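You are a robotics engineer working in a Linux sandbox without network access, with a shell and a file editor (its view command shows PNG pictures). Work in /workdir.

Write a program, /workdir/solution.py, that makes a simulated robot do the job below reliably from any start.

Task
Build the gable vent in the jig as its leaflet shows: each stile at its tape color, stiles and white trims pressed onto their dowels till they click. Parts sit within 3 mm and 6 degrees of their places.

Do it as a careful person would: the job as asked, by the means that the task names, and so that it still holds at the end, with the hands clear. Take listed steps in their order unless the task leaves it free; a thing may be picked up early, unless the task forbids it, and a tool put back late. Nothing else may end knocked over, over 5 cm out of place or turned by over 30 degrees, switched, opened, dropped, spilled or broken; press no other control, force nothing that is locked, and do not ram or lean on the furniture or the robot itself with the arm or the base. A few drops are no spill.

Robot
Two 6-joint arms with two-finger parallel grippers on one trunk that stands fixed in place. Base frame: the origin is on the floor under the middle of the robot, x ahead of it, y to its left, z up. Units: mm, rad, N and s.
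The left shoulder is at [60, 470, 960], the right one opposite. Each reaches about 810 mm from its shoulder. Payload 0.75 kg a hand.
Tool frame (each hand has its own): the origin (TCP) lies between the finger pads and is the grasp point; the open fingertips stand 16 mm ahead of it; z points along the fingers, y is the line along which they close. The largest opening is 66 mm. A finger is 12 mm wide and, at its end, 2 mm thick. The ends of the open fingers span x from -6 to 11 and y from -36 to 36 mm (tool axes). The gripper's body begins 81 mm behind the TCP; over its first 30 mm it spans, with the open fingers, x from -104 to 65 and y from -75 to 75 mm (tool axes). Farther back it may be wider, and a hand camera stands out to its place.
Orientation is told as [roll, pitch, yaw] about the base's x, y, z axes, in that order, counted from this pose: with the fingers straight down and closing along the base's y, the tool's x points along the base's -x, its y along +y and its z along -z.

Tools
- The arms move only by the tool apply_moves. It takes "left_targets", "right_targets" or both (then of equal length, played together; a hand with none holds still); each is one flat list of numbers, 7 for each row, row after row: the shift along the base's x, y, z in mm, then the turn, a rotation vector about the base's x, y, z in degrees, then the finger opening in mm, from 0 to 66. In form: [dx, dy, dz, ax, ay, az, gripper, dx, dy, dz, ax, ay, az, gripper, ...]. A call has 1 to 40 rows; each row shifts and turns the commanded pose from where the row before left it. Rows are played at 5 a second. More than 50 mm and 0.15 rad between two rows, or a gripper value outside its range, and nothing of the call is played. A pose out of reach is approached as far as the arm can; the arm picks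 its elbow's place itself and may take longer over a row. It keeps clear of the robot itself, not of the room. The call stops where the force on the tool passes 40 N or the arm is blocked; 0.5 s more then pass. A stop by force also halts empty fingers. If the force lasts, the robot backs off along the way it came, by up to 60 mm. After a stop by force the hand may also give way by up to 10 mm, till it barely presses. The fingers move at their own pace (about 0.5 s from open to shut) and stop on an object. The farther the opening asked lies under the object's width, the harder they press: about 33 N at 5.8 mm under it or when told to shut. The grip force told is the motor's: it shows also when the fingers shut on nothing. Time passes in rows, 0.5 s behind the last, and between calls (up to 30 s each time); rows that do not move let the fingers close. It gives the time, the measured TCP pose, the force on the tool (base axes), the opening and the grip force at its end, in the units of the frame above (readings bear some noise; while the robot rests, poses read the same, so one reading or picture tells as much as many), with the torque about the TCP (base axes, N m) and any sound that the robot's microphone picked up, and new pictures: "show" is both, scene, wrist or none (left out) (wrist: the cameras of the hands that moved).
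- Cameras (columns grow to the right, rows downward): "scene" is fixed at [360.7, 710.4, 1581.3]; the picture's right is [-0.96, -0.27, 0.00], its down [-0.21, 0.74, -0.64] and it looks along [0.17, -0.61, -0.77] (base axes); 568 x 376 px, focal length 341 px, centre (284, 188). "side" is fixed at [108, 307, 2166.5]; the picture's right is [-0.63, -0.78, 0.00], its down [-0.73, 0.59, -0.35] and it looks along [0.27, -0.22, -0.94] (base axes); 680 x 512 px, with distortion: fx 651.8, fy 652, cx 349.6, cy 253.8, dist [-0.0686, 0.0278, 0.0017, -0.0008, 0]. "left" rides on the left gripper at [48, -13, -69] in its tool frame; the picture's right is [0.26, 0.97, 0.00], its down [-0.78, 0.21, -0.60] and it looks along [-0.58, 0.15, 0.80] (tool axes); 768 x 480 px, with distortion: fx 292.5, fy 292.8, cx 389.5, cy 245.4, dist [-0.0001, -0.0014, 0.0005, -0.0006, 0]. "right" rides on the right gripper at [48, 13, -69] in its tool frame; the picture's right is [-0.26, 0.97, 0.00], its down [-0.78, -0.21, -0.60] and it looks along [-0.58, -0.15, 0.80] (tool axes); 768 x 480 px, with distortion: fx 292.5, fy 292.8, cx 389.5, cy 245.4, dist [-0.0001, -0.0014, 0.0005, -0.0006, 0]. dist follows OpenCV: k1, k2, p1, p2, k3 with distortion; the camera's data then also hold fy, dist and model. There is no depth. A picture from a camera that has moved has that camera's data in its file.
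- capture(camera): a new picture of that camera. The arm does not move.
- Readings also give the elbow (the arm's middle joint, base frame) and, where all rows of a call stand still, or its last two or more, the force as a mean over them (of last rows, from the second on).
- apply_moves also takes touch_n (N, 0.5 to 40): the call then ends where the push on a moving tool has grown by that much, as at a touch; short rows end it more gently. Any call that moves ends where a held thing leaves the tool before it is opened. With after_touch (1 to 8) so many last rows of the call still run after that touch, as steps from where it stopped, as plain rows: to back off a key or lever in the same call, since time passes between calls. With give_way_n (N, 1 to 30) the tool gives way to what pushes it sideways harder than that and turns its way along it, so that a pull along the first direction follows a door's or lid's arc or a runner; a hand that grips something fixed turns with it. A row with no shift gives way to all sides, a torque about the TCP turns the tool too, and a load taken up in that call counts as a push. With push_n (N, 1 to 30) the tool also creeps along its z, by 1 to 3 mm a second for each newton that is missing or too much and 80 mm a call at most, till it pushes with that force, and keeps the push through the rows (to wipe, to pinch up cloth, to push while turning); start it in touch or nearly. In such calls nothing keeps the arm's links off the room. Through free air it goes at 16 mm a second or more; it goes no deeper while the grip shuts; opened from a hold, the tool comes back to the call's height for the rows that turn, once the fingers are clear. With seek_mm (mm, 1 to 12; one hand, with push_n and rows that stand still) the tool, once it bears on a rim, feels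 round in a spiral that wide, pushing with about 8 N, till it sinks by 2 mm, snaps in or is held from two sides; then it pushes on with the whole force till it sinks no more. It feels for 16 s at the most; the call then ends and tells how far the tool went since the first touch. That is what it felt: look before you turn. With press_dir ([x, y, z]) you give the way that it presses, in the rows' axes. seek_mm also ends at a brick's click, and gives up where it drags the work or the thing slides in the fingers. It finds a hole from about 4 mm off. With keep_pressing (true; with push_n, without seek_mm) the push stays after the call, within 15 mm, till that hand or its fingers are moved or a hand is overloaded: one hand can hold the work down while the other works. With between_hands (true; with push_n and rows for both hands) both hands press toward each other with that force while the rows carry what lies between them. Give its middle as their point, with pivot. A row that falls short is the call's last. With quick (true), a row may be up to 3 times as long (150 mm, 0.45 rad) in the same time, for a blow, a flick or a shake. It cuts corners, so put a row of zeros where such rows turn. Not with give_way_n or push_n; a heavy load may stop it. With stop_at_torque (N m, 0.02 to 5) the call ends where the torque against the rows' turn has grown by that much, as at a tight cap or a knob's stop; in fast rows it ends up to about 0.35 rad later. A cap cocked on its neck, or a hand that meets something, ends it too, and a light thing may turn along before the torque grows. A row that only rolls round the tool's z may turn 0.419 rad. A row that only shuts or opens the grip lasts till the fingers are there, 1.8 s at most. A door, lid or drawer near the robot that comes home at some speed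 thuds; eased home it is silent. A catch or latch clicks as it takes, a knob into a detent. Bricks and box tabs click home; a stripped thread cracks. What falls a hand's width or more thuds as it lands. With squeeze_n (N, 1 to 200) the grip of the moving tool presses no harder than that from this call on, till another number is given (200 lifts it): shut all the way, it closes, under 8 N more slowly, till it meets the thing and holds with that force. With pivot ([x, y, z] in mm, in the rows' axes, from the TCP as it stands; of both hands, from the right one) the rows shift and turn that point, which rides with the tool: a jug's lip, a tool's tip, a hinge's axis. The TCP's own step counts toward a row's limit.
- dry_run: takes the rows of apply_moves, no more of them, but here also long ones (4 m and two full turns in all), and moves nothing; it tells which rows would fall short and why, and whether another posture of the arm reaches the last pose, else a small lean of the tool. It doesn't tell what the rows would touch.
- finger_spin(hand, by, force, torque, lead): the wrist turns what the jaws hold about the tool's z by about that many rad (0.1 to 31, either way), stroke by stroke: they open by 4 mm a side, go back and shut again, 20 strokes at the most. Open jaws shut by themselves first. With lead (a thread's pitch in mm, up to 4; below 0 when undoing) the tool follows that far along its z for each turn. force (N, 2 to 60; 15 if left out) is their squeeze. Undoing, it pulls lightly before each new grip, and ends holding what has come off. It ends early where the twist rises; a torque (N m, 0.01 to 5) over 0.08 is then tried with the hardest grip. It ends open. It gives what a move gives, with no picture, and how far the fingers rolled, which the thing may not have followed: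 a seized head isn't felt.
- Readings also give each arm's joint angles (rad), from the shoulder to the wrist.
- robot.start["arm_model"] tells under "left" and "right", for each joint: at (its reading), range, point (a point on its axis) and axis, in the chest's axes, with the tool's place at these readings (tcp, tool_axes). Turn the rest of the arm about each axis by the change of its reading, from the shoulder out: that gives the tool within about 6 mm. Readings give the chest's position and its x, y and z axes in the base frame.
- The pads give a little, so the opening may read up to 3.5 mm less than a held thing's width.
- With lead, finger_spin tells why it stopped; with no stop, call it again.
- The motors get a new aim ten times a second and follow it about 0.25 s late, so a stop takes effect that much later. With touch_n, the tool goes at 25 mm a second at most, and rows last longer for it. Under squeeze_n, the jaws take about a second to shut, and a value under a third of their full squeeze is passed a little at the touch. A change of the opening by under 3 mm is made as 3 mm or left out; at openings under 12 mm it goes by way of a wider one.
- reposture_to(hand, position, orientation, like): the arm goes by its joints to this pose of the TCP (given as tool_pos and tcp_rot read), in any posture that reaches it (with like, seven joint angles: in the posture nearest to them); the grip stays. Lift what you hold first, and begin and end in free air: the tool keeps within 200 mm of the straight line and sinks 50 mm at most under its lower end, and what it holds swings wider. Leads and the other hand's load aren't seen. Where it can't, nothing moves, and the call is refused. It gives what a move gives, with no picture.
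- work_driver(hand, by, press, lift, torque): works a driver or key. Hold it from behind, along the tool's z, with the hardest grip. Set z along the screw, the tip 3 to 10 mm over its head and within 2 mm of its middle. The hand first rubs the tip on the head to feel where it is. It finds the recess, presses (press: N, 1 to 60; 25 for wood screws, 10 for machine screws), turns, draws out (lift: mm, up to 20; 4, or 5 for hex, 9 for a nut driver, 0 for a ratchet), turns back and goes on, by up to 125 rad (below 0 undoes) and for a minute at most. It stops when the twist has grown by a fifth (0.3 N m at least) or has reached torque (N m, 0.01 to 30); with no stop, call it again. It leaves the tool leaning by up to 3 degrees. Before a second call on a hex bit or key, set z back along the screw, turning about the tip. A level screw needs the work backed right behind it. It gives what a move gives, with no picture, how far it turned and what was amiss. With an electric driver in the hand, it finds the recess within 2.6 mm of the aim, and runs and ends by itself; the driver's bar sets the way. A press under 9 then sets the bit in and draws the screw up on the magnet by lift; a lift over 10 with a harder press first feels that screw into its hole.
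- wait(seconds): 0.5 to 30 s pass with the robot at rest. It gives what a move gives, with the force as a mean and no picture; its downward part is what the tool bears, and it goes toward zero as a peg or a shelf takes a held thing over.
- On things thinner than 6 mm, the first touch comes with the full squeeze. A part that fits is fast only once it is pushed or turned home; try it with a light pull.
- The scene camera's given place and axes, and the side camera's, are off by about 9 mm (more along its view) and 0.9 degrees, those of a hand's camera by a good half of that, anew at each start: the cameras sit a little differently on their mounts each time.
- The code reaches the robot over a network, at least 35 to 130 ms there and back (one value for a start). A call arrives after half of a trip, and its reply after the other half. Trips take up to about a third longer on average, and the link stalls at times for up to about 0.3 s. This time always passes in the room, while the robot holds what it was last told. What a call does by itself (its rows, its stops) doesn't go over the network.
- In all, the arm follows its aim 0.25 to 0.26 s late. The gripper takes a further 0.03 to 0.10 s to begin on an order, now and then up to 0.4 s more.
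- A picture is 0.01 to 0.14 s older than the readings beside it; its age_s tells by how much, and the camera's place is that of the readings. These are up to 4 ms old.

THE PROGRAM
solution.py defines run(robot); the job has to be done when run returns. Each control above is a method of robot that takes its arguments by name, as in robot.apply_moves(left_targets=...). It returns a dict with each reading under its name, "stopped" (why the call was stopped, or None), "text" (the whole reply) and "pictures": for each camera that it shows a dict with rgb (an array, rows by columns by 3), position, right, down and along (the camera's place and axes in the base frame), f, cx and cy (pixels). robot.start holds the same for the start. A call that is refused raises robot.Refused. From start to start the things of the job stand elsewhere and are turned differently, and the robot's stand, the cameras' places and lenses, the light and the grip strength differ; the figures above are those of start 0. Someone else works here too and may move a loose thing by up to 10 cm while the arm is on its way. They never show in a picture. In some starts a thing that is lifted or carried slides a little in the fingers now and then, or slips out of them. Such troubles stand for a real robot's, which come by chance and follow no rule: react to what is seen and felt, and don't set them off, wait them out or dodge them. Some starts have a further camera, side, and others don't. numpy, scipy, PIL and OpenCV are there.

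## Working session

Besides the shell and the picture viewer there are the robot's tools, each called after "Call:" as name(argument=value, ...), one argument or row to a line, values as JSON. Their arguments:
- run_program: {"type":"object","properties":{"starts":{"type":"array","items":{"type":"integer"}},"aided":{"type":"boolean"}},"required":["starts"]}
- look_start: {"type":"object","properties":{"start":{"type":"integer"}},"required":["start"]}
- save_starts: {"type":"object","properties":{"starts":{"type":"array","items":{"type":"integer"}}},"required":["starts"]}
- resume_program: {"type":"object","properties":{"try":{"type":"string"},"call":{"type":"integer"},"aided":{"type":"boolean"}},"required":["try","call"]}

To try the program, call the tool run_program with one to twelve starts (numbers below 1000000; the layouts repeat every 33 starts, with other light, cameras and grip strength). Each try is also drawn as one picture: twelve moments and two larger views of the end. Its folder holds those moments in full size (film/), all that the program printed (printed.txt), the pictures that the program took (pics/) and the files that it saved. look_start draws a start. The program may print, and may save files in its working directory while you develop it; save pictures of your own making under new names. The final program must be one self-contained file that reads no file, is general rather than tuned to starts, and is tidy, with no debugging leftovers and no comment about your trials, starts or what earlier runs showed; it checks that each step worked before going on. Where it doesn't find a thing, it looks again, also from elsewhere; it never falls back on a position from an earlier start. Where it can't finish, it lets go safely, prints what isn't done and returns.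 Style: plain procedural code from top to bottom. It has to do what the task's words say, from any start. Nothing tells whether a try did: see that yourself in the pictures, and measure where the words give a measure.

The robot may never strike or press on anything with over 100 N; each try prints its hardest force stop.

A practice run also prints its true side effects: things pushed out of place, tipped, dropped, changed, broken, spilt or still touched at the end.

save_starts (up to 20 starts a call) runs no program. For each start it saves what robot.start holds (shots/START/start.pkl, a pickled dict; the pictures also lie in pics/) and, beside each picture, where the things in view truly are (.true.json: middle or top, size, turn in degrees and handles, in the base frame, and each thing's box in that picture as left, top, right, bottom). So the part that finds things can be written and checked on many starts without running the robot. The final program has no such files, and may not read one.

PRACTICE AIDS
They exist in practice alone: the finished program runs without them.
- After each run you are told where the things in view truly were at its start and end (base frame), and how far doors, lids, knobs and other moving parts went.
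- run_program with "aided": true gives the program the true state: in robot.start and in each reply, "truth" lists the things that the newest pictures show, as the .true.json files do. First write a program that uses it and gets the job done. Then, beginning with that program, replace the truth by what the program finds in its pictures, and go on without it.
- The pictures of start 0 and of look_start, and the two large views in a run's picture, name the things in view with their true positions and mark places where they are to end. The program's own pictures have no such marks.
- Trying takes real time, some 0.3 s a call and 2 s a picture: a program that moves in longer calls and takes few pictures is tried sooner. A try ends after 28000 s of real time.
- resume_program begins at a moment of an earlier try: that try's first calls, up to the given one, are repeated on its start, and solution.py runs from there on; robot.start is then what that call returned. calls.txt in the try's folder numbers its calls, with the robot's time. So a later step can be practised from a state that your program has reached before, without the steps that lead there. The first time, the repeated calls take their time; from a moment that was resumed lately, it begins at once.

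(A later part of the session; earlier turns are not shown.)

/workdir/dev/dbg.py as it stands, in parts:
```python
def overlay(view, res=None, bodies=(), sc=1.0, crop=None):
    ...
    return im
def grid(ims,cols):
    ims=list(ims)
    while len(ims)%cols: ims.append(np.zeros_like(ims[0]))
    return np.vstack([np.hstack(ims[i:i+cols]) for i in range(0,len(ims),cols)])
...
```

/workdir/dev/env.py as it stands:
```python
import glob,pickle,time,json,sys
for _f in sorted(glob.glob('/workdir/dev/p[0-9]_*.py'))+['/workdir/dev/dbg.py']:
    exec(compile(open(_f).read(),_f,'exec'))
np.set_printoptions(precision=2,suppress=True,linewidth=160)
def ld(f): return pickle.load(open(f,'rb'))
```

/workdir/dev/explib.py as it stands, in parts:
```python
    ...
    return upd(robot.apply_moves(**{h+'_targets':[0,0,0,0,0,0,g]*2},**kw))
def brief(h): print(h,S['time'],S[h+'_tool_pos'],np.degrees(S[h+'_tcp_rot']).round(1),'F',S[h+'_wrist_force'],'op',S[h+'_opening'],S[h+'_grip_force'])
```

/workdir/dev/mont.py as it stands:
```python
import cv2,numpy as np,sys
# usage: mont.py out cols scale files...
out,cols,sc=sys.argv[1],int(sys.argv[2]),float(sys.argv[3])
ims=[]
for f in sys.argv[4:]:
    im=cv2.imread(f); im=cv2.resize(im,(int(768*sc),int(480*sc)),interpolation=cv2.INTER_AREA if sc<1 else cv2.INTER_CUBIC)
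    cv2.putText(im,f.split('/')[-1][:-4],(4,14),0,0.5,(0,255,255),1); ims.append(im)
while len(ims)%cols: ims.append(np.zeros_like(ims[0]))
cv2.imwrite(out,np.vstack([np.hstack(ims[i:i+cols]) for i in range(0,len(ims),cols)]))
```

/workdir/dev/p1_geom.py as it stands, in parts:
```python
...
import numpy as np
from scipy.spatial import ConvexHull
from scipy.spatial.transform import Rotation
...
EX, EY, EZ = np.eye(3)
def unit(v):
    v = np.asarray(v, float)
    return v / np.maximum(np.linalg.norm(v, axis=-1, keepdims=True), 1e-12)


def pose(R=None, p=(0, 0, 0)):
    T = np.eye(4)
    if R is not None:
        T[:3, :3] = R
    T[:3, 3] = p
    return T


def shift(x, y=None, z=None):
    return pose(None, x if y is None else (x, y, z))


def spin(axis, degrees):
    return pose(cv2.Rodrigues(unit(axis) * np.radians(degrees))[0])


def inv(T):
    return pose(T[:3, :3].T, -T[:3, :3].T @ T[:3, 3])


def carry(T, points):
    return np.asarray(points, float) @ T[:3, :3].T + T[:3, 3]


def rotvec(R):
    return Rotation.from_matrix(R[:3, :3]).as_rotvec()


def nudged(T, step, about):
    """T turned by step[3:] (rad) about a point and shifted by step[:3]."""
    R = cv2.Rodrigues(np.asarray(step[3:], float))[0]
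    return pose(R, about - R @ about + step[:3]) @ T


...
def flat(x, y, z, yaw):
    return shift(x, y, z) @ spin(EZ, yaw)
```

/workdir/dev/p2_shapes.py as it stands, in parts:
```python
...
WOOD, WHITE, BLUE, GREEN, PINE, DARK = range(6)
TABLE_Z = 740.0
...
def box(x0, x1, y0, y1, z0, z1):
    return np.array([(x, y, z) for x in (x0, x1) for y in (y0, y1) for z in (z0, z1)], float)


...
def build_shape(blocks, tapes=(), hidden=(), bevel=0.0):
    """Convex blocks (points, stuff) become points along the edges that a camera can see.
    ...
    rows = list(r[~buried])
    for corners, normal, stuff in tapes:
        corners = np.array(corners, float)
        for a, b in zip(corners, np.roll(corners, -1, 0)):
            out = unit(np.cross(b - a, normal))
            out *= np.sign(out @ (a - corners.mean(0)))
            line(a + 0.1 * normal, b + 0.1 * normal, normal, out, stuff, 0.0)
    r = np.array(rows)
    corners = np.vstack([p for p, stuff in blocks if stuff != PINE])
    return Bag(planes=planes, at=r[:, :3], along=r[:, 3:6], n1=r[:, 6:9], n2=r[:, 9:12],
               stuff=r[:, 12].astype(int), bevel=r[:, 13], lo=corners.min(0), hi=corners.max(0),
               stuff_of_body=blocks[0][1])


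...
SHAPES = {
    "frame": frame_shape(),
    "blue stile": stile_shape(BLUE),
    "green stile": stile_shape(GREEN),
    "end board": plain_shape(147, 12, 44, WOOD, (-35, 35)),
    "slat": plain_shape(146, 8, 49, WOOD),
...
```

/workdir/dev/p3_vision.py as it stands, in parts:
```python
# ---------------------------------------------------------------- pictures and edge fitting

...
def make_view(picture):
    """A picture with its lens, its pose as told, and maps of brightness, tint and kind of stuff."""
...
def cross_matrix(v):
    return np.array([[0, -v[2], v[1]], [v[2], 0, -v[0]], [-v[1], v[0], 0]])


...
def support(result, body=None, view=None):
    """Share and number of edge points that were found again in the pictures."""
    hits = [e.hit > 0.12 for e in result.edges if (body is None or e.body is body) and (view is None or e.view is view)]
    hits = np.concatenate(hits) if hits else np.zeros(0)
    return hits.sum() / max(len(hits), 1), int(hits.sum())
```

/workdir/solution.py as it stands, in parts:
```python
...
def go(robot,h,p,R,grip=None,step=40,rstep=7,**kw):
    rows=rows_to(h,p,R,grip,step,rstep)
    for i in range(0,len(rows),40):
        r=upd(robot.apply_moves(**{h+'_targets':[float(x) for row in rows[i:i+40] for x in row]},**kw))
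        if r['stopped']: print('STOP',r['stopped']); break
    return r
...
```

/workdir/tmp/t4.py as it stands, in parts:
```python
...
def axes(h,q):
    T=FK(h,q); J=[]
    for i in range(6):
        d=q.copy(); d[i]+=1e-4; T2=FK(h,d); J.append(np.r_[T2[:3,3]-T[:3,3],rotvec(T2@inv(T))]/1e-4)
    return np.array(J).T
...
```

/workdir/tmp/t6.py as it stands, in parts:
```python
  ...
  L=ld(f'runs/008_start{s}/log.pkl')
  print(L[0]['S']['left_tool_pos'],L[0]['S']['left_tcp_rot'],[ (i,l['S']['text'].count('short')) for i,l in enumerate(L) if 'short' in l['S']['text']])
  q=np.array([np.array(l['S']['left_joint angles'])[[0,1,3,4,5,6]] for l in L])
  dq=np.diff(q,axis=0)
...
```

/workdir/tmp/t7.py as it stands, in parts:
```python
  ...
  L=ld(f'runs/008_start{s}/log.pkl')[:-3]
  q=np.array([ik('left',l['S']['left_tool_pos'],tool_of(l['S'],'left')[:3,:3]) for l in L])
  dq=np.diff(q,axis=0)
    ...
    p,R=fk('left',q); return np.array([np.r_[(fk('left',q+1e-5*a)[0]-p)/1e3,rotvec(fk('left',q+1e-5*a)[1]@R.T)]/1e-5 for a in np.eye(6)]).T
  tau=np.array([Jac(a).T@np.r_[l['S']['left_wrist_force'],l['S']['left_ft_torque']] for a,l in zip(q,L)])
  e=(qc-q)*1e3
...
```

View /workdir/tmp/a.png

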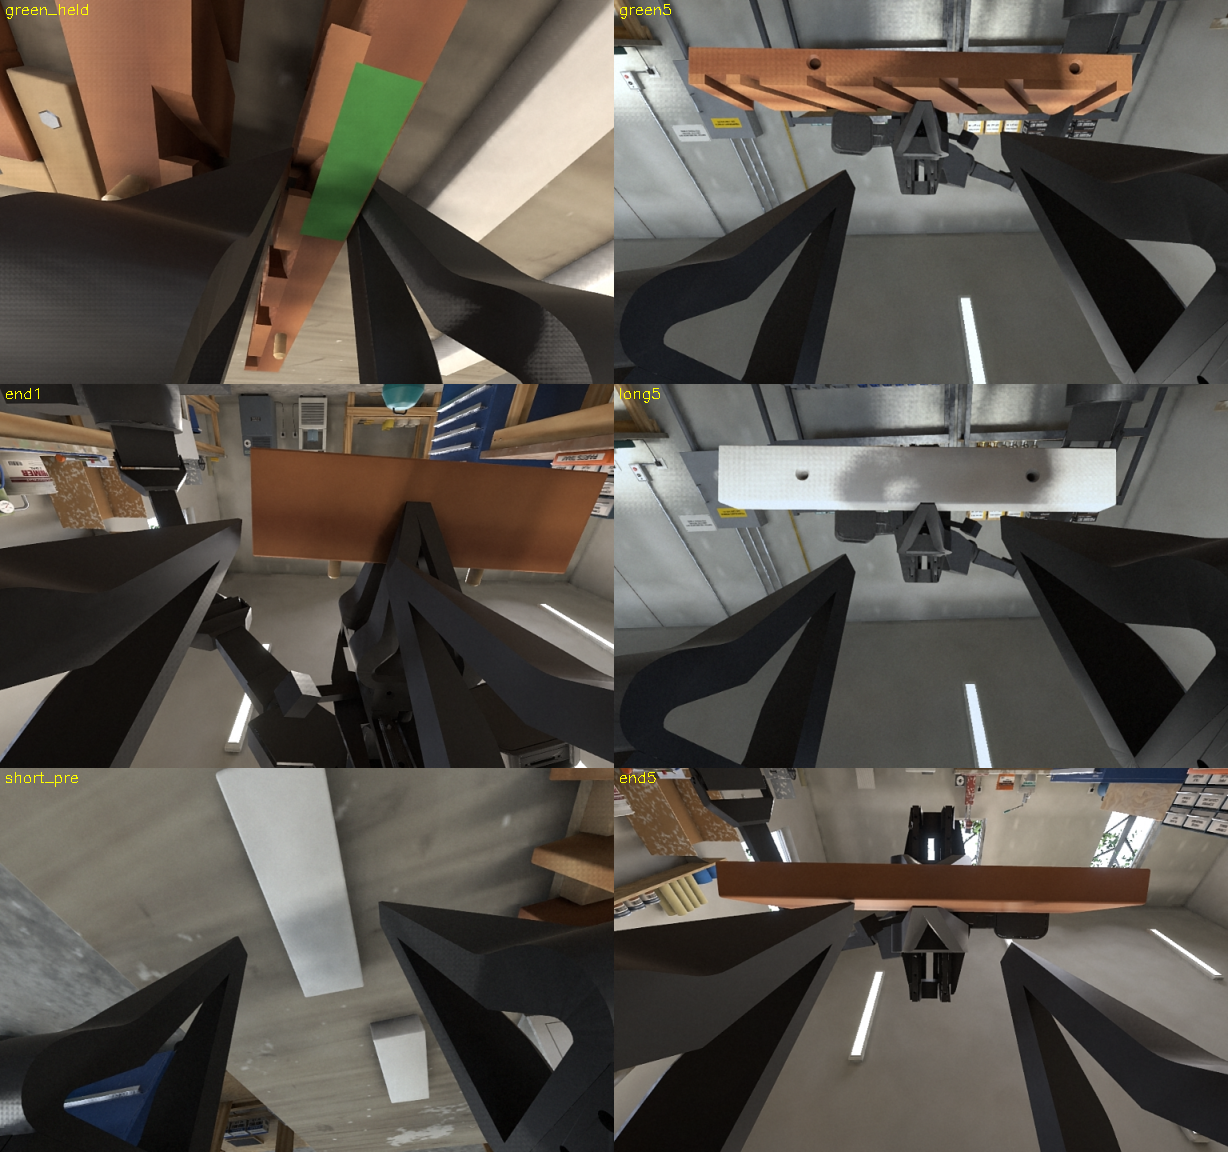

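```bash
cd /workdir; cat > dev/p4_arm.py <<'E'


# ---------------------------------------------------------------- the arms

UPPER_ARM = np.array([60.0, 0.0, 300.0])
FOREARM = 300.0
HAND = 199.7
WIDE_OPEN = 66.0
FINGER_TIP = 16.0
JOINT_LOW = np.array([-2.9, -1.7, 0.42, -2.9, 0.2, -2.95])
JOINT_HIGH = np.array([2.9, 1.19, 2.7, 2.9, 2.12, 2.95])
LEVERS = np.array([600.0, 600.0, 400.0, 200.0, 200.0, 80.0])


def turns(axis, angles):
    """Rotation matrices about y (1) or z (2)."""
    i, j = (2, 0) if axis == 1 else (0, 1)
    R = np.zeros(np.shape(angles) + (3, 3))
    R[..., axis, axis] = 1
    R[..., i, i] = R[..., j, j] = np.cos(angles)
    R[..., j, i] = np.sin(angles)
    R[..., i, j] = -np.sin(angles)
    return R


def chain(arm, q):
    """Elbow, wrist and tool pose for joint angles, as the robot itself reckons them."""
    A = turns(2, q[..., 0]) @ turns(1, q[..., 1])
    elbow = arm.shoulder + A @ UPPER_ARM
    A = A @ turns(1, q[..., 2])
    wrist = elbow + FOREARM * A[..., 2]
    A = A @ turns(2, q[..., 3]) @ turns(1, q[..., 4]) @ turns(2, q[..., 5])
    T = np.zeros(q.shape[:-1] + (4, 4))
    T[..., :3, :3], T[..., :3, 3], T[..., 3, 3] = A, wrist + HAND * A[..., 2], 1
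    return elbow, wrist, T


def solve(arm, T):
    """Joint angles (elbow up) for tool poses as the robot reckons them; too far gives a straight elbow."""
    w = T[..., :3, 3] - HAND * T[..., :3, 2] - arm.shoulder
    out, far, upper = np.hypot(w[..., 0], w[..., 1]), np.linalg.norm(w, axis=-1), np.linalg.norm(UPPER_ARM)
    swing = np.arctan2(w[..., 1], w[..., 0])
    lift = np.arctan2(out, w[..., 2]) - np.arccos(np.clip((upper ** 2 + far ** 2 - FOREARM ** 2) / (2 * upper * far), -1, 1))
    fore = np.arctan2(out - upper * np.sin(lift), w[..., 2] - upper * np.cos(lift))
    lift = lift - np.arctan2(UPPER_ARM[0], UPPER_ARM[2])
    M = np.swapaxes(turns(2, swing) @ turns(1, fore), -1, -2) @ T[..., :3, :3]
    return np.stack([swing, lift, fore - lift, np.arctan2(M[..., 1, 2], M[..., 0, 2]),
                     np.arccos(np.clip(M[..., 2, 2], -1, 1)), np.arctan2(M[..., 2, 1], -M[..., 2, 0])], -1)


def tool_at(arm, q=None):
    """Where the tool really is at these joint readings."""
    return arm.base @ chain(arm, (arm.q if q is None else q) + arm.offsets)[2]


def joints_for(arm, T):
    q = solve(arm, inv(arm.base) @ T) - arm.offsets
    return (q + np.pi) % (2 * np.pi) - np.pi


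def leeway(q):
    """How far (rad) the joints stay inside their working range; below zero is out of reach."""
    return np.minimum(q - JOINT_LOW, JOINT_HIGH - q).min(-1)


def take_readings(arm, reply):
    R = Rotation.from_euler("xyz", reply[arm.side + "_tcp_rot"]).as_matrix() @ np.diag([-1.0, 1.0, -1.0])
    arm.read = pose(R, reply[arm.side + "_tool_pos"])
    mirror = -1 if arm.side == "left" else 1
    coarse = np.delete(reply[arm.side + "_joint angles"], 2) * [mirror, 1, 1, mirror, 1, mirror]
    fine = solve(arm, arm.read)
    arm.q = fine if np.abs(fine - coarse).max() < 0.02 else coarse
    arm.opening = reply[arm.side + "_opening"]
    arm.squeeze = reply[arm.side + "_grip_force"]
    arm.force = np.array(reply[arm.side + "_wrist_force"], float)


def make_arm(side, start):
    arm = Bag(side=side, shoulder=np.array([60.0, 470.0 if side == "left" else -470.0, 960.0]),
              base=np.eye(4), offsets=np.zeros(6), errors=np.zeros(18), sights=[], fingers_seen=None,
              sag=np.zeros(6), play=np.array([5.0, 10.0, 7.5, 2.0, 1.6, 4.0]) / 1000, way=np.zeros(6),
              grip=WIDE_OPEN, held=None, hold=None)
    take_readings(arm, start)
    arm.told_mount = inv(arm.read) @ make_view(start["pictures"][side]).told
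    arm.mount = arm.told_mount.copy()
    return arm


def set_errors(arm, errors):
    """Errors of the stand (6), the joints' zeros (6) and the camera's mount (6), each in units of its usual size."""
    size = np.r_[7, 7, 7, np.radians([0.5, 0.5, 0.5, 1, 1, 1, 3, 3, 4]), 4, 4, 8, np.radians([0.6, 0.6, 0.6])]
    x = errors * size
    arm.errors = errors
    arm.base = nudged(np.eye(4), x[:6], arm.shoulder)
    arm.offsets = x[6:12]
    arm.mount = arm.told_mount @ nudged(np.eye(4), x[12:], np.zeros(3))


def pose_miss(A, B, centre):
    D = A @ inv(B)
    return np.r_[carry(D, centre) - centre, cv2.Rodrigues(D[:3, :3])[0].ravel()]


def note_sight(world, view, result):
    """Keeps a camera pose that was measured against the frame, for the calibration of its arm."""
    spread = result.spread[result.slot[id(view)], result.slot[id(view)]]
    lever = np.eye(6)
    lever[:3, 3:] = cross_matrix(carry(view.T, (0, 0, 85)) - result.centre)
    spread = spread + lever @ np.diag([0.5] * 3 + [np.radians(0.12)] * 3) ** 2 @ lever.T
    to_frame = inv(world.frame.T)
    view.arm.sights.append(Bag(q=view.q, T=to_frame @ view.T, centre=carry(to_frame, result.centre),
                               weight=np.linalg.cholesky(np.linalg.inv(spread)).T))


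def sight_misses(arm, frame_pose):
    cameras = tool_at(arm, np.array([s.q for s in arm.sights]).reshape(-1, 6)) @ arm.mount
    misses = [s.weight @ pose_miss(T, frame_pose @ s.T, carry(frame_pose, s.centre)) for s, T in zip(arm.sights, cameras)]
    if arm.fingers_seen is not None:
        miss = pose_miss(inv(arm.mount) @ shift(0, 0, 0), inv(arm.fingers_seen), carry(inv(arm.mount), (0, 0, FINGER_TIP)))
        misses.append(miss / np.r_[0.5, 0.5, 1.5, np.radians([0.8, 0.8, 0.5])])
    return np.concatenate([m / (1 + m @ m / 40) ** 0.25 for m in misses] + [arm.errors])


def calibrate(world, arms, move_frame=False):
    """Fits the arms' errors (and at first the frame's place) to all that their cameras have measured."""
    start = world.frame.T

    def misses(x):
        if move_frame:
            world.frame.T = shift(10 * x[-3], 10 * x[-2], 0) @ start @ spin(EZ, x[-1])
        for i, arm in enumerate(arms):
            set_errors(arm, x[18 * i:18 * i + 18].copy())
        return np.concatenate([sight_misses(arm, world.frame.T) for arm in arms] + [0.01 * x[-3:]])

    x = np.concatenate([arm.errors for arm in arms] + [np.zeros(3)])
    misses(least_squares(misses, x, max_nfev=6).x)
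E
sed -i 's/^from scipy.spatial import ConvexHull/from scipy.optimize import least_squares\nfrom scipy.spatial import ConvexHull/' dev/p1_geom.py
cat > tmp/t10.py <<'E'
exec(open('dev/env.py').read())
# overlay of hand boxes on observer pictures
def boxes(g):
    B=[box(-32,32,-77,77,-125,-81),box(-106,0,-26,26,-150,-81),box(0,68,-30,30,-125,-52),box(-35,35,-35,35,-235,-111)]
    for s in(-1,1):
        P=[]
        for z in (16,-81):
            a=5+(16-z)*.22; b=2.1+(16-z)*.366
            P+=[(x*a,s*(g/2+y),z) for x in(-1,1) for y in(0,b)]
        B.append(np.array(P,float))
    return B
import os
print([f for f in os.listdir('runs/006_start7') if f.endswith('pkl')], [f for f in os.listdir('runs/005_start7') if f.endswith('pkl')])
E
python3 tmp/t10.py; python3 dev/mont.py tmp/a.png 3 0.6 runs/006_start7/green[1-467].png runs/006_start7/long[67].png runs/006_start7/short5.png
```

```text
['long_held.pkl', 'long7.pkl', 'green1.pkl', 'green7.pkl', 'short_held.pkl', 'green4.pkl', 'long6.pkl', 'end_pre.pkl', 'end5.pkl', 'green3.pkl', 'long5.pkl', 'green6.pkl', 'short5.pkl', 'short_pre.pkl', 'end_held.pkl', 'end1.pkl', 'green5.pkl', 'green2.pkl', 'green_held.pkl'] ['in1.pkl', 'g3.pkl', 'f1.pkl', 'g1.pkl', 'in2.pkl', 'in3.pkl', 'f5.pkl', 'f3.pkl', 'g2.pkl', 'f2.pkl', 'g6.pkl', 'g5.pkl', 'in4.pkl', 'g4.pkl', 'st1.pkl', 'g0.pkl', 'st2.pkl']
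```

View /workdir/tmp/a.png

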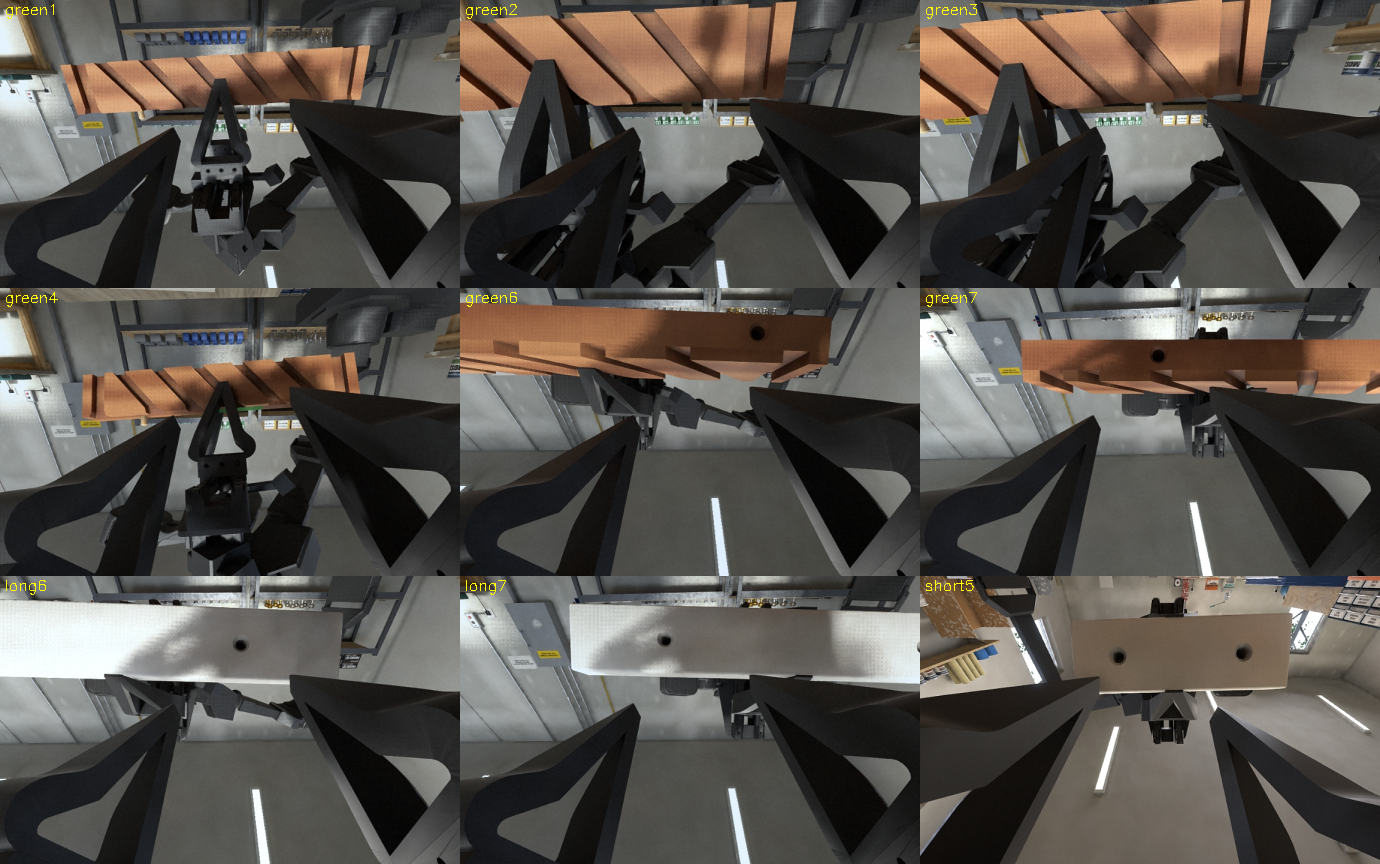

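```bash
cd /workdir; cat > dev/p5_move.py <<'E'


# ---------------------------------------------------------------- keeping clear

def finger_corners(opening, side, back=-81.0, grow=0.0):
    return np.array([(x * (5 + 0.22 * (FINGER_TIP - z) + grow), side * (opening / 2 + y), z + (z > 0) * grow)
                     for z in (FINGER_TIP, back) for x in (-1, 1)
                     for y in (-grow, 2.1 + 0.366 * (FINGER_TIP - z) + grow)])


def finger_balls(opening):
    """Points (x, y, z, radius) that outline the two fingers."""
    balls = []
    for z in (16, 9, 2, -6, -15, -26, -38, -52, -67):
        half, thick = 5 + 0.22 * (FINGER_TIP - z), 2.1 + 0.366 * (FINGER_TIP - z)
        r = thick / 2
        for x in (-max(half - r, 0.4 * half), max(half - r, 0.4 * half)):
            balls += [(x, side * (opening / 2 + r), z - (z > 15) * r, r) for side in (-1, 1)]
    return np.array(balls)


BODY_BALLS = np.array([(0, y, -103, 27) for y in (-56, -28, 0, 28, 56)]
                      + [(x, 0, z, 28) for x in (-82, -45) for z in (-104, -130)]
                      + [(50, 0, -76, 25), (42, 0, -108, 25), (0, 0, -140, 38), (0, 0, -175, 40)], float)


def part_balls(shape):
    size = shape.hi - shape.lo
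    r = size.min() / 2
    spots = [np.linspace(lo + r, hi - r, int(np.ceil((hi - lo - 2 * r) / max(1.5 * r, 14))) + 1)
             for lo, hi in zip(shape.lo, shape.hi)]
    points = np.stack(np.meshgrid(*spots), -1).reshape(-1, 3)
    return np.column_stack([points, np.full(len(points), 1.15 * r)])


def placed_balls(T, balls):
    centres = balls[:, :3] @ np.swapaxes(T[..., :3, :3], -1, -2) + T[..., None, :3, 3]
    return np.concatenate([centres, np.broadcast_to(balls[:, 3:], centres.shape[:-1] + (1,))], -1)


def hand_balls(opening, held=None, hold=None):
    balls = [finger_balls(opening), BODY_BALLS]
    if held is not None:
        balls.append(placed_balls(hold, part_balls(held.shape)))
    return np.vstack(balls)


def arm_balls(arm, q, hand):
    """Balls over the hand (given in tool axes) and the arm's links, for joint readings q."""
    elbow, wrist, T = chain(arm, q + arm.offsets)
    links = [wrist + t * (elbow - wrist) for t in (0, 0.25, 0.5, 0.75, 1)] + [(elbow + arm.shoulder) / 2]
    links = carry(arm.base, np.stack(links, -2))
    links = np.concatenate([links, np.full(links.shape[:-1] + (1,), 48.0)], -1)
    return np.concatenate([placed_balls(arm.base @ T, hand), links], -2)


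def boxes_of(bodies):
    """The bodies' bounding boxes, ready for box_clearance."""
    rows = [(b.T[:3, :3], carry(b.T, (lo + hi) / 2), (hi - lo) / 2) for b in bodies for lo, hi in b.shape.boxes]
    return Bag(axes=np.hstack([R for R, _, _ in rows]), middle=np.concatenate([c @ R for R, c, _ in rows]),
               half=np.concatenate([h for _, _, h in rows]))


def box_clearance(balls, boxes):
    d = np.abs(balls[..., :3].astype(np.float32) @ boxes.axes.astype(np.float32) - boxes.middle.astype(np.float32))
    d = (d - boxes.half.astype(np.float32)).reshape(d.shape[:-1] + (-1, 3))
    deepest = np.maximum(np.maximum(d[..., 0], d[..., 1]), d[..., 2])
    d = np.maximum(d, 0) ** 2
    d = np.sqrt(d[..., 0] + d[..., 1] + d[..., 2]) + np.minimum(deepest, 0)
    return (d.min(-1) - balls[..., 3]).min(-1)


def ball_clearance(balls, others):
    d2 = (balls[..., :3] ** 2).sum(-1)[..., None] + (others[:, :3] ** 2).sum(-1) - 2 * balls[..., :3] @ others[:, :3].T
    return ((np.sqrt(np.maximum(d2, 0)) - others[:, 3]).min(-1) - balls[..., 3]).min(-1)


def other_arm(world, arm):
    return world.arms[1] if arm is world.arms[0] else world.arms[0]


def standing(world, but=()):
    """All that stands or lies about, apart from what the hands hold."""
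    skip = {id(b) for b in but} | {id(arm.held) for arm in world.arms}
    return [b for b in world.fixtures + world.parts if id(b) not in skip]


def room_clearance(world, balls, but=()):
    return np.minimum(box_clearance(balls, boxes_of(standing(world, but))), (balls[..., 2] - balls[..., 3]).min(-1) - TABLE_Z)


def own_balls(arm, q=None):
    return arm_balls(arm, arm.q if q is None else q, hand_balls(max(arm.opening, arm.grip), arm.held, arm.hold))


def clearance(world, arm, q):
    """Room (mm) round an arm and its load at joint readings q, from the other arm too."""
    balls = own_balls(arm, q)
    return np.minimum(room_clearance(world, balls), ball_clearance(balls, own_balls(other_arm(world, arm))))


def route(world, arm, goal, margin=25.0):
    """Corners of a way in joint space that keeps clear of everything, or None."""
    ends = np.array([arm.q, goal])
    end_room, end_spots = clearance(world, arm, ends), tool_at(arm, ends)[:, :3, 3]

    def clear(a, b):
        q = np.linspace(a, b, int(np.abs((b - a) * LEVERS).sum() / 25) + 2)
        away = np.linalg.norm(tool_at(arm, q)[:, None, :3, 3] - end_spots, axis=2)
        need = np.minimum(margin, (end_room - 3 + 0.15 * away).min(1))
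        return all((clearance(world, arm, q[k::4]) >= need[k::4]).all() for k in range(min(4, len(q))))

    if clear(*ends):
        return [goal]
    sides = []
    for end in ends:
        T = tool_at(arm, end)
        moved = [shift(0, 0, up) @ T @ shift(0, 0, -back) for up, back in ((50, 0), (0, 70), (50, 70), (120, 60), (60, 160))]
        sides.append([end] + [q for q in joints_for(arm, np.array(moved)) if leeway(q) > 0 and clear(end, q)])
    pairs = sorted(((i + j, i, j) for i in range(len(sides[0])) for j in range(len(sides[1]))))[1:]
    for _, i, j in pairs:
        if clear(sides[0][i], sides[1][j]):
            return [sides[0][i]] * (i > 0) + [sides[1][j]] * (j > 0) + [goal]
    for size in np.linspace(0.2, 1.0, 120):
        i, j = (world.dice.integers(len(s)) for s in sides)
        via = ends[0] + world.dice.random(6) * (ends[1] - ends[0]) + size * world.dice.normal([0, -0.4, 0.1, 0, 0, 0], 0.4)
        if leeway(via) > 0 and clear(sides[0][i], via) and clear(via, sides[1][j]):
            return [sides[0][i]] * (i > 0) + [via] + [sides[1][j]] * (j > 0) + [goal]
    return None


# ---------------------------------------------------------------- moving
# A joint stands off its command by its sag and, against its way of moving, by the play that friction gives it.

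class Setback(Exception):
    """A step did not go as planned."""


def note_reply(world, reply):
    for arm in world.arms:
        take_readings(arm, reply)
        if arm.held is not None:
            arm.held.T = tool_at(arm) @ arm.hold


def send(world, arm, aims, **options):
    """Plays commanded poses, one a row. Gives the reason if the robot stopped early."""
    rows, last = [], arm.aim
    for T in aims:
        step = np.r_[T[:3, 3] - last[:3, 3], np.degrees(rotvec(T @ inv(last)))]
        n = int(max(np.linalg.norm(step[:3]) / 48, np.linalg.norm(step[3:]) / 8.3)) + 1
        rows += [np.r_[step / n, arm.grip]] * n
        last = T
    for first in range(0, len(rows), 40):
        targets = {arm.side + "_targets": np.concatenate(rows[first:first + 40]).tolist()}
        reply = world.robot.apply_moves(**targets, **options)
        note_reply(world, reply)
        world.heard += reply["text"].count("click")
        if reply["stopped"]:
            for each in world.arms:
                each.aim = each.read.copy()
            return reply["stopped"]
    arm.aim = last
    return None


def follow(world, arm, path, **options):
    """Takes the joints through these readings, one a row, allowing for sag and play."""
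    start, lead, way = arm.q, solve(arm, arm.aim) - arm.q, arm.way.copy()
    turned, aims, last = np.zeros(6, bool), [], start
    for q in path:
        new = np.where(np.abs(q - last) * LEVERS > 0.02, np.sign(q - last), way)
        lead = lead + (new - way) * arm.play
        turned |= new != way
        way, last = new, q
        aims.append(q + lead)
    aims = np.array(aims)
    aims[:, 2] = np.maximum(aims[:, 2], 0.25)
    stopped = send(world, arm, chain(arm, aims)[2], **options)
    arm.way = way
    world.log.append((arm.side, start, path[-1], arm.q, solve(arm, arm.aim), way, arm.force, stopped))
    if stopped:
        raise Setback(stopped)


def eased(n):
    t = np.arange(1, n + 1) / n
    return 0.5 * t + 0.5 * t * t * (3 - 2 * t)


def swing(world, arm, goal):
    """Moves to joint readings on a straight line in joint space."""
    poses = tool_at(arm, np.linspace(arm.q, goal, 9))
    far, turn = np.sum([gap(a, b) for a, b in zip(poses, poses[1:])], 0)
    pace = 1.0 if arm.held is None else 0.7
    n = int(max(far / 36, turn / 6.2) / pace) + 1
    follow(world, arm, arm.q + eased(n)[:, None] * (goal - arm.q))


def travel(world, arm, T):
    """Takes the tool to a pose in free air, round whatever is in the way."""
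    goal = joints_for(arm, T)
    if leeway(goal) < -0.03:
        raise Setback("out of reach")
    corners = route(world, arm, goal)
    if corners is None:
        park(world, other_arm(world, arm))
        corners = route(world, arm, goal) or route(world, arm, goal, 10.0)
    if corners is None:
        raise Setback("no free way")
    for q in corners:
        swing(world, arm, q)


def park(world, arm):
    """Draws an arm back to its own side."""
    outward = 1 if arm.side == "left" else -1
    for q in route(world, arm, np.array([-0.25 * outward, -0.25, 1.85, 0, 1.5, 0])) or []:
        swing(world, arm, q)


def between(A, B, t):
    step = np.r_[B[:3, 3] - A[:3, 3], rotvec(B @ inv(A))]
    return np.array([nudged(A, k * step, A[:3, 3]) for k in t])


def glide(world, arm, T, pace=12.0, **options):
    """Moves the tool on a straight line, by so many mm a row."""
    here = tool_at(arm)
    far, turn = gap(here, T)
    path = joints_for(arm, between(here, T, eased(int(max(far, 3 * turn) / pace) + 1)))
    if np.abs(np.diff(np.vstack([arm.q, path]), axis=0)).max() > 0.6:
        raise Setback("the wrist would have to turn over")
    follow(world, arm, path, **options)


def tool_miss(arm, T):
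    """How far the fingers, or the ends of what they hold, are from where they would be with the tool at T."""
    spots = np.array([(-15.0, 0, 0), (15, 0, 16)])
    if arm.held is not None:
        spots = carry(arm.hold, [arm.held.shape.lo * (0.7, 0, 0), arm.held.shape.hi * (0.7, 0, 0)])
    return np.linalg.norm(carry(tool_at(arm), spots) - carry(T, spots), axis=1).max()


def settle(world, arm, T, within=0.5, tries=7):
    """Corrects the joints till the tool stands at T. Gives what is left of the miss."""
    goal = joints_for(arm, T)
    for _ in range(tries):
        if tool_miss(arm, T) < within:
            break
        before = arm.q
        error = np.where(np.abs(goal - before) * LEVERS > 0.3 * within, goal - before, 0)
        follow(world, arm, [before + error])
        stuck = (error != 0) & ((arm.q - before) * np.sign(error) < 0.15 * np.abs(error))
        arm.way = np.where(stuck, 0.8 * arm.way, arm.way)
    return tool_miss(arm, T)


def set_grip(world, arm, opening, **options):
    arm.grip = float(np.clip(opening, 0, WIDE_OPEN))
    send(world, arm, [arm.aim] * 3, **options)


def take_command(world, arm):
    """Makes the commanded pose a known one."""
    reply = world.robot.reposture_to(hand=arm.side, position=arm.read[:3, 3].tolist(), orientation=Rotation.from_matrix(
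        arm.read[:3, :3] @ np.diag([-1.0, 1.0, -1.0])).as_euler("xyz").tolist())
    arm.aim = arm.read.copy()
    note_reply(world, reply)
E
cat > dev/p6_look.py <<'E'


# ---------------------------------------------------------------- looking with the hands' cameras

def blank_out(view, points):
    """Marks what a convex thing with these corners covers as unusable in the view."""
    local = carry(inv(view.T), points)
    near, far = local[local[:, 2] < 8], local[local[:, 2] >= 8]
    if len(far):
        t = (far[:, None, 2:] - 8) / (far[:, None, 2:] - near[None, :, 2:])
        local = np.vstack([far, (far[:, None] + t * (near[None] - far[:, None])).reshape(-1, 3)])
        pixels = local[:, :2] / local[:, 2:] * (view.fx, view.fy) + (view.cx, view.cy)
        cv2.fillConvexPoly(view.free, cv2.convexHull(np.clip(pixels, -9000, 9000).astype(np.int32)), 0.0)


def mask_arms(world, view):
    view.free[:] = 1
    view.free[:4] = view.free[-4:] = view.free[:, :4] = view.free[:, -4:] = 0
    tool = view.T @ inv(view.arm.mount)
    for side in (-1, 1):
        blank_out(view, carry(tool, finger_corners(view.opening, side, -50.0, 1.5)))
        blank_out(view, carry(tool, box(-30, 30, side * (view.opening / 2 + 2), side * (view.opening / 2 + 42), -85, -48)))
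    other = other_arm(world, view.arm)
    for side in (-1, 1):
        blank_out(view, carry(tool_at(other), finger_corners(other.opening, side, grow=2.0)))
    for ball in arm_balls(other, other.q, BODY_BALLS):
        blank_out(view, ball[:3] + 1.1 * ball[3] * BALL_CORNERS)


BALL_CORNERS = unit([(x, y, z) for x in (-1, 0, 1) for y in (-1, 0, 1) for z in (-1, 0, 1) if x or y or z])


def take_view(world, arm):
    view = make_view(world.robot.capture(camera=arm.side)["pictures"][arm.side])
    view.arm, view.q, view.opening, view.T = arm, arm.q, arm.opening, tool_at(arm) @ arm.mount
    mask_arms(world, view)
    return view


def looking_poses(arm, target, distance, bearings, tilts, rolls=(0,), ahead=14.0):
    """Tool poses from which the camera sees the target a little above the fingertips.

    Bearing: where the camera stands, seen from the target. Tilt: its angle from the vertical."""
    poses = []
    aside = inv(pose(arm.mount[:3, :3])) @ spin(EY, -ahead)
    for bearing in bearings:
        for tilt in tilts:
            sight = shift(target) @ spin(EZ, bearing) @ spin(EY, tilt) @ shift(0, 0, distance) @ spin(EY, 180)
            for roll in rolls:
                poses.append(sight @ spin(EZ, roll) @ inv(aside @ pose(arm.mount[:3, :3]) @ inv(aside) @ aside) @ np.eye(4))
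    return poses


def camera_towards(arm, eye, target, roll, above=22.0):
    """The tool pose with the camera at the eye, seeing the target so many degrees above the picture's middle.

    Roll 0 has the picture's top toward the robot when it looks down."""
    along = unit(np.asarray(target, float) - eye)
    down = unit(EX - along * along[0])
    camera = pose(np.column_stack([np.cross(down, along), down, along]), eye) @ spin(EZ, roll) @ spin(EX, -above)
    return camera @ inv(arm.mount)


def finger_shape():
    shape = build_shape([(finger_corners(WIDE_OPEN, side, -12.0), DARK) for side in (-1, 1)])
    keep = np.r_[np.flatnonzero(shape.at[:, 2] > -11.9), np.repeat(np.flatnonzero(shape.at[:, 2] > 15.9), 3)]
    for field in ("at", "along", "n1", "n2", "stuff", "bevel"):
        setattr(shape, field, getattr(shape, field)[keep])
    return shape


def measure_fingers(arm, views):
    """Finds the open fingertips in the hand's own pictures, which ties the camera to the tool."""
    views = [Bag(**{**vars(v), "T": np.eye(4), "free": np.ones_like(v.free)}) for v in views]
    best = None
    for depth in (-7, 0, 7):
        fingers = Bag(shape=finger_shape(), T=inv(arm.mount))
        prior = tie(fingers, (5, 0.5))
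        fingers.T = shift(0, 0, depth) @ fingers.T
        result = fit(views, [fingers], [prior], (14, 10, 6, 3, 1.5, 1))
        if support(result)[0] > 0.6 and (best is None or result.total > best):
            best, arm.fingers_seen = result.total, inv(fingers.T)


def sight_frame(world, view, doubt=(10, 5)):
    """Measures a view's pose against the frame. Gives whether that worked."""
    start = view.T
    widths = (20, 14, 8, 5, 3, 1.5, 1, 1) if doubt[1] > 2 else (8, 5, 3, 1.5, 1, 1)
    result = fit([view], [world.frame], [tie(view, doubt, about=(0, 0, 85))], widths, standing(world, [world.frame]))
    share, count = support(result)
    world.note("sight", view, result, share, count, result.strain)
    if share < 0.55 or count < 120 or result.strain > 40:
        view.T = start
        return False
    note_sight(world, view, result)
    return True
E
python3 - <<'E'
import re
s=open('/workdir/dev/p6_look.py').read()
a=s.index('def looking_poses'); b=s.index('def camera_towards')
open('/workdir/dev/p6_look.py','w').write(s[:a]+s[b:])
s=open('/workdir/dev/p2_shapes.py').read()
s=s.replace("""               stuff_of_body=blocks[0][1])""","""               stuff_of_body=blocks[0][1],
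               boxes=[(corners.min(0), corners.max(0))] + [(p.min(0), p.max(0)) for p, stuff in blocks if stuff == PINE])""")
s=s.replace("corners = np.vstack([p for p, stuff in blocks if stuff != PINE])","corners = np.vstack([p for p, stuff in blocks if stuff != PINE])")
open('/workdir/dev/p2_shapes.py','w').write(s)
E
cat > dev/xlib.py <<'E'

# ================= development helpers
import pickle, time
np.set_printoptions(precision=2, suppress=True, linewidth=200)
NAMES={'screen frame':'frame','blue taped stile':'blue stile','green taped stile':'green stile','cedar slat':'slat'}
def truth_list(t): return t['things'] if isinstance(t,dict) else t
def body_of(t):
    kind=NAMES.get(t['name'],t['name'])
    if kind in SHAPES: sh=SHAPES[kind]
    else:
        sx,sy,sz=t['size']; sh=build_shape([(box(-sx/2,sx/2,-sy/2,sy/2,0,sz),WOOD)])
    return Bag(kind=kind,shape=sh,T=flat(t['centre'][0],t['centre'][1],t['foot_top_z'][0],t['yaw']))
def dev_world(robot):
    world=Bag(robot=robot,arms=[make_arm(s,robot.start) for s in('left','right')],dice=np.random.default_rng(0),heard=0,log=[],n=0)
    B=[body_of(t) for t in truth_list(robot.start['truth'])]
    world.frame=[b for b in B if b.kind=='frame'][0]
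    world.fixtures=[b for b in B if b.kind=='frame' or b.kind not in SHAPES]
    world.parts=[b for b in B if b.kind!='frame' and b.kind in SHAPES]
    def note(name,view,result,*more):
        world.n+=1
        print('  ',world.n,name,*[np.round(m,2) for m in more])
        cv2.imwrite(f'v{world.n:03d}_{name}.jpg',overlay(view,result))
    world.note=note
    return world
def dump(world,name):
    w=Bag(**{k:v for k,v in vars(world).items() if k not in('robot','note')})
    pickle.dump(w,open(name,'wb'))
E
python3 - <<'E'
s=open('/workdir/dev/dbg.py').read()
open('/workdir/dev/xlib.py','a').write(s[:s.index('def grid')])
E
cat > dev/x1.py <<'E'
def first_calibration(world):
    c=world.frame.T[:3,3]+(0,0,14)
    for arm in world.arms:
        park(world,other_arm(world,arm))
        s=1 if arm.side=='left' else -1
        views=[]
        for off,roll in (((-90,90,290),30),((-60,170,220),110),((-170,60,200),-10),((-20,130,180),170),((-140,150,150),50),((-80,20,200),-60),((-120,100,240),200)):
            T=camera_towards(arm,c+np.array(off)*(1,s,1),c,-s*roll)
            q=joints_for(arm,T)
            if leeway(q)<0: print('skip',arm.side,off,roll,q); continue
            travel(world,arm,T); print(arm.side,'miss',np.round(gap(tool_at(arm),T),1),q)
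            v=take_view(world,arm); p=v.T
            if sight_frame(world,v,(10,5) if len(arm.sights)<2 else (4,1.9)):
                print('     pred err',np.round(gap(p,v.T,(0,0,85)),2))
                t=time.time(); calibrate(world,[arm]); views.append(v)
        print('mount',inv(arm.mount)[:3,3],'err',arm.errors,time.time()-t)
        measure_fingers(arm,views[:4]); print('fingers',pose_miss(inv(arm.mount),inv(arm.fingers_seen),carry(inv(arm.mount),(0,0,16)))*[1,1,1,57,57,57] if arm.fingers_seen is not None else None)
        calibrate(world,[arm]); print('err',arm.errors,'chi',(sight_misses(arm,world.frame.T)**2).sum().round(1))
def run(robot):
    world=dev_world(robot)
    for arm in world.arms:
        p=arm.read.copy(); take_command(world,arm); print('reposture',arm.read[:3,3]-p[:3,3],1000*(solve(arm,arm.aim)-arm.q))
    first_calibration(world)
    rng=np.random.default_rng(1)
    for arm in world.arms:
        park(world,other_arm(world,arm)); s=1 if arm.side=='left' else -1
        for P,lean in (((500,100*s,860),30),((400,300*s,860),0)):
            T0=shift(P)@spin(EX,-s*lean)@spin(EZ,90)@spin(EY,180)
            travel(world,arm,T0); out=[]
            for k in range(10):
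                T=shift(rng.normal(0,1.5 if k%2 else 6,3))@T0; n=len(world.log)
                m=settle(world,arm,T,0.4); out.append((len(world.log)-n,round(float(m),2)))
            print(arm.side,out)
    dump(world,'world.pkl')
E
cat > dev/mk.sh <<'E'
#!/bin/bash
# usage: mk.sh files...  -> solution.py from the parts plus the given development files
cd /workdir; cat dev/p[0-9]_*.py "$@" > solution.py; python3 -c "import ast;ast.parse(open('solution.py').read())"
E
chmod +x dev/mk.sh; dev/mk.sh dev/xlib.py dev/x1.py
```

```text
(no output)
```

Call:
run_program(
  starts=[7],
  aided=true,
)

```text
start 7: the program crashed; ended at 180 s after 159 calls; force stops 0; side effects: none; picture: runs/009_start7/film.png
truly, at the start (base frame, mm): end board middle [481.0, -238.0, 773.0], turned -91.0 degrees; end board middle [515.0, -239.0, 773.0], turned -91.0 degrees; cedar slat middle [311.0, -236.0, 770.0], turned -91.0 degrees; cedar slat middle [345.0, -236.0, 770.0], turned -91.0 degrees; cedar slat middle [379.0, -237.0, 770.0], turned -91.0 degrees; cedar slat middle [413.0, -237.0, 770.0], turned -91.0 degrees; cedar slat middle [447.0, -238.0, 770.0], turned -91.0 degrees; blue taped stile middle [426.0, 241.0, 767.0], turned 0.0 degrees; green taped stile middle [508.0, 288.0, 767.0], turned 2.0 degrees; long trim middle [401.0, 371.0, 749.0], turned -4.0 degrees; long trim middle [568.0, 501.0, 749.0], turned -8.0 degrees; short trim middle [432.0, -420.0, 749.0], turned 176.0 degrees; short trim middle [615.0, -391.0, 749.0], turned -1.0 degrees; slat rack middle [413.0, -237.0, 750.0], turned -91.0 degrees; screen frame middle [430.0, 30.0, 753.0], turned -90.0 degrees; gable vent leaflet middle [698.0, -88.0, 873.0], turned -96.0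 degrees
truly, at the end (base frame, mm): end board middle [481.0, -238.0, 773.0], turned -91.0 degrees; end board middle [515.0, -239.0, 773.0], turned -91.0 degrees; cedar slat middle [311.0, -236.0, 770.0], turned -91.0 degrees; cedar slat middle [345.0, -236.0, 770.0], turned -91.0 degrees; cedar slat middle [379.0, -237.0, 770.0], turned -91.0 degrees; cedar slat middle [413.0, -237.0, 770.0], turned -91.0 degrees; cedar slat middle [447.0, -238.0, 770.0], turned -91.0 degrees; blue taped stile middle [426.0, 241.0, 767.0], turned 0.0 degrees; green taped stile middle [508.0, 288.0, 767.0], turned 2.0 degrees; long trim middle [401.0, 371.0, 749.0], turned -4.0 degrees; long trim middle [568.0, 501.0, 749.0], turned -8.0 degrees; short trim middle [432.0, -420.0, 749.0], turned 176.0 degrees; short trim middle [615.0, -391.0, 749.0], turned -1.0 degrees
2.7 1.3] [-0.63  0.31  2.45 -2.57  0.74  1.1 ]
   5 sight 0.94 492 0.14
     pred err [1.43 0.22]
left miss [6.3 1.2] [-1.02  0.79  0.91  0.23  1.43  0.22]
   6 sight 0.92 407 0.07
     pred err [0.95 0.22]
left miss [2.3 0.6] [-1.18  0.18  1.98  0.87  0.68  1.09]
   7 sight 0.9 362 0.02
     pred err [0.49 0.12]
mount [ 2.17  0.09 79.9 ] err [ 0.06 -0.15  0.26  0.58 -0.35 -0.31 -0.62  0.05  0.24  0.75 -0.18 -0.57 -0.81 -0.4   0.63  0.37  0.04  0.05] 0.03657793998718262
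fingers [-0.79  1.78  3.83  0.05  0.08 -0.26]
err [ 0.02 -0.22  0.22  0.53 -0.36 -0.29 -0.58  0.1   0.21  0.75 -0.17 -0.54 -0.88 -0.26  0.59  0.44  0.18 -0.09] chi 22.2
right miss [8.9 0.6] [0.81 0.37 1.42 0.28 1.01 0.96]
   8 sight 0.92 378 0.59
     pred err [7.18 1.33]
right miss [4.1 0.6] [0.66 0.27 2.16 1.9  0.47 0.66]
   9 sight 0.89 357 0.02
     pred err [1.21 0.4 ]
right miss [4.9 1. ] [ 1.12  0.44  1.54 -0.39  0.82  0.97]
   10 sight 0.87 404 0.05
     pred err [0.7  0.24]
skip right (-20, 130, 180) 170 [0.84 0.42 1.89 0.92 0.19 2.79]
right miss [4.2 0.6] [ 0.79  0.41  2.28  2.71  0.63 -1.12]
   11 sight 0.94 465 0.03
     pred err [0.61 0.1 ]
skip right (-80, 20, 200) -60 [ 1.07  1.18  0.2  -0.26  1.76 -0.26]
right miss [146.  105.2] [ 1.23  0.37  1.73 -0.83  0.76 -1.13]
   12 sight 0.63 83 2.13
mount [-1.38 -1.63 88.23] err [-0.46 -0.    0.01 -0.05  0.15  0.21  0.42 -0.25 -0.14 -0.42 -0.25  0.45 -0.02  0.08 -0.44  0.28 -0.11  0.  ] 3.373310089111328
fingers [ 0.22  3.29  1.85 -0.03 -0.07 -0.17]
err [-0.61  0.22 -0.01 -0.36 -0.02  0.2   0.39 -0.01 -0.39 -0.4  -0.2   0.48 -0.05  0.74 -0.55  0.48  0.02 -0.07] chi 14.5
left [(7, 1.48), (7, 2.61), (7, 0.48), (3, 0.36), (3, 0.37), (7, 1.18), (7, 3.16), (7, 0.45), (7, 1.38), (7, 2.2)]
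left [(7, 2.75), (7, 0.96), (7, 1.64), (7, 1.42), (7, 1.14), (2, 0.33), (7, 0.81), (7, 1.1), (7, 1.13), (7, 1.24)]
Traceback (most recent call last):
  File "solution.py", line 962, in run
    travel(world,arm,T0); out=[]
    ~~~~~~^^^^^^^^^^^^^^
  File "solution.py", line 746, in travel
    corners = route(world, arm, goal)
  File "solution.py", line 669, in route
    return [sides[0][i]] * (i > 0) + [via] + [sides[1][j]] * (j > 0) + [goal]
           ~~~~~~~~~~~~~~^~~~~~~~~
TypeError: can't multiply sequence by non-int of type 'numpy.bool'
```

```bash
cd /workdir; head -30 runs/009_start7/printed.txt; tail -n +1 runs/009_start7/calls.txt | head -12 | cut -c1-200; ls runs/009_start7 | head -30
```

```text
reposture [-0.1 -0.1 -6.5] [ 0.29 -9.14 -5.99 -0.06  0.71  0.03]
reposture [ 0.4  0.3 -1.2] [ 0.36 -3.84  0.36 -0.99  1.72  0.65]
left miss [5.6 1. ] [-0.72  0.24  1.61 -0.33  0.98 -0.83]
   1 sight 0.91 374 0.78
     pred err [8.08 1.82]
left miss [2.6 0.7] [-0.49  0.15  2.31 -1.82  0.58 -0.63]
   2 sight 0.89 351 0.01
     pred err [0.68 0.32]
left miss [2.7 1. ] [-1.06  0.25  1.81  0.38  0.71 -0.96]
   3 sight 0.85 394 0.16
     pred err [1.56 0.14]
left miss [2.6 0.7] [-0.72  0.28  2.09 -1.38  0.23 -2.26]
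   4 sight 0.82 350 0.18
     pred err [1.37 0.47]
left miss [2.7 1.3] [-0.63  0.31  2.45 -2.57  0.74  1.1 ]
   5 sight 0.94 492 0.14
     pred err [1.43 0.22]
left miss [6.3 1.2] [-1.02  0.79  0.91  0.23  1.43  0.22]
   6 sight 0.92 407 0.07
     pred err [0.95 0.22]
left miss [2.3 0.6] [-1.18  0.18  1.98  0.87  0.68  1.09]
   7 sight 0.9 362 0.02
     pred err [0.49 0.12]
mount [ 2.17  0.09 79.9 ] err [ 0.06 -0.15  0.26  0.58 -0.35 -0.31 -0.62  0.05  0.24  0.75 -0.18 -0.57 -0.81 -0.4   0.63  0.37  0.04  0.05] 0.03657793998718262
fingers [-0.79  1.78  3.83  0.05  0.08 -0.26]
err [ 0.02 -0.22  0.22  0.53 -0.36 -0.29 -0.58  0.1   0.21  0.75 -0.17 -0.54 -0.88 -0.26  0.59  0.44  0.18 -0.09] chi 22.2
right miss [8.9 0.6] [0.81 0.37 1.42 0.28 1.01 0.96]
   8 sight 0.92 378 0.59
     pred err [7.18 1.33]
right miss [4.1 0.6] [0.66 0.27 2.16 1.9  0.47 0.66]
1 0.9 s reposture_to
2 1.7 s reposture_to
3 3.1 s apply_moves
4 4.9 s apply_moves
5 5.0 s capture
6 8.7 s apply_moves
7 8.8 s capture
8 13.9 s apply_moves
9 14.0 s capture
10 20.9 s apply_moves
11 21.0 s capture
12 25.7 s apply_moves
calls.txt
film
film.png
pics
printed.txt
solution.py
v001_sight.jpg
v002_sight.jpg
v003_sight.jpg
v004_sight.jpg
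v005_sight.jpg
v006_sight.jpg
v007_sight.jpg
v008_sight.jpg
v009_sight.jpg
v010_sight.jpg
v011_sight.jpg
v012_sight.jpg
```

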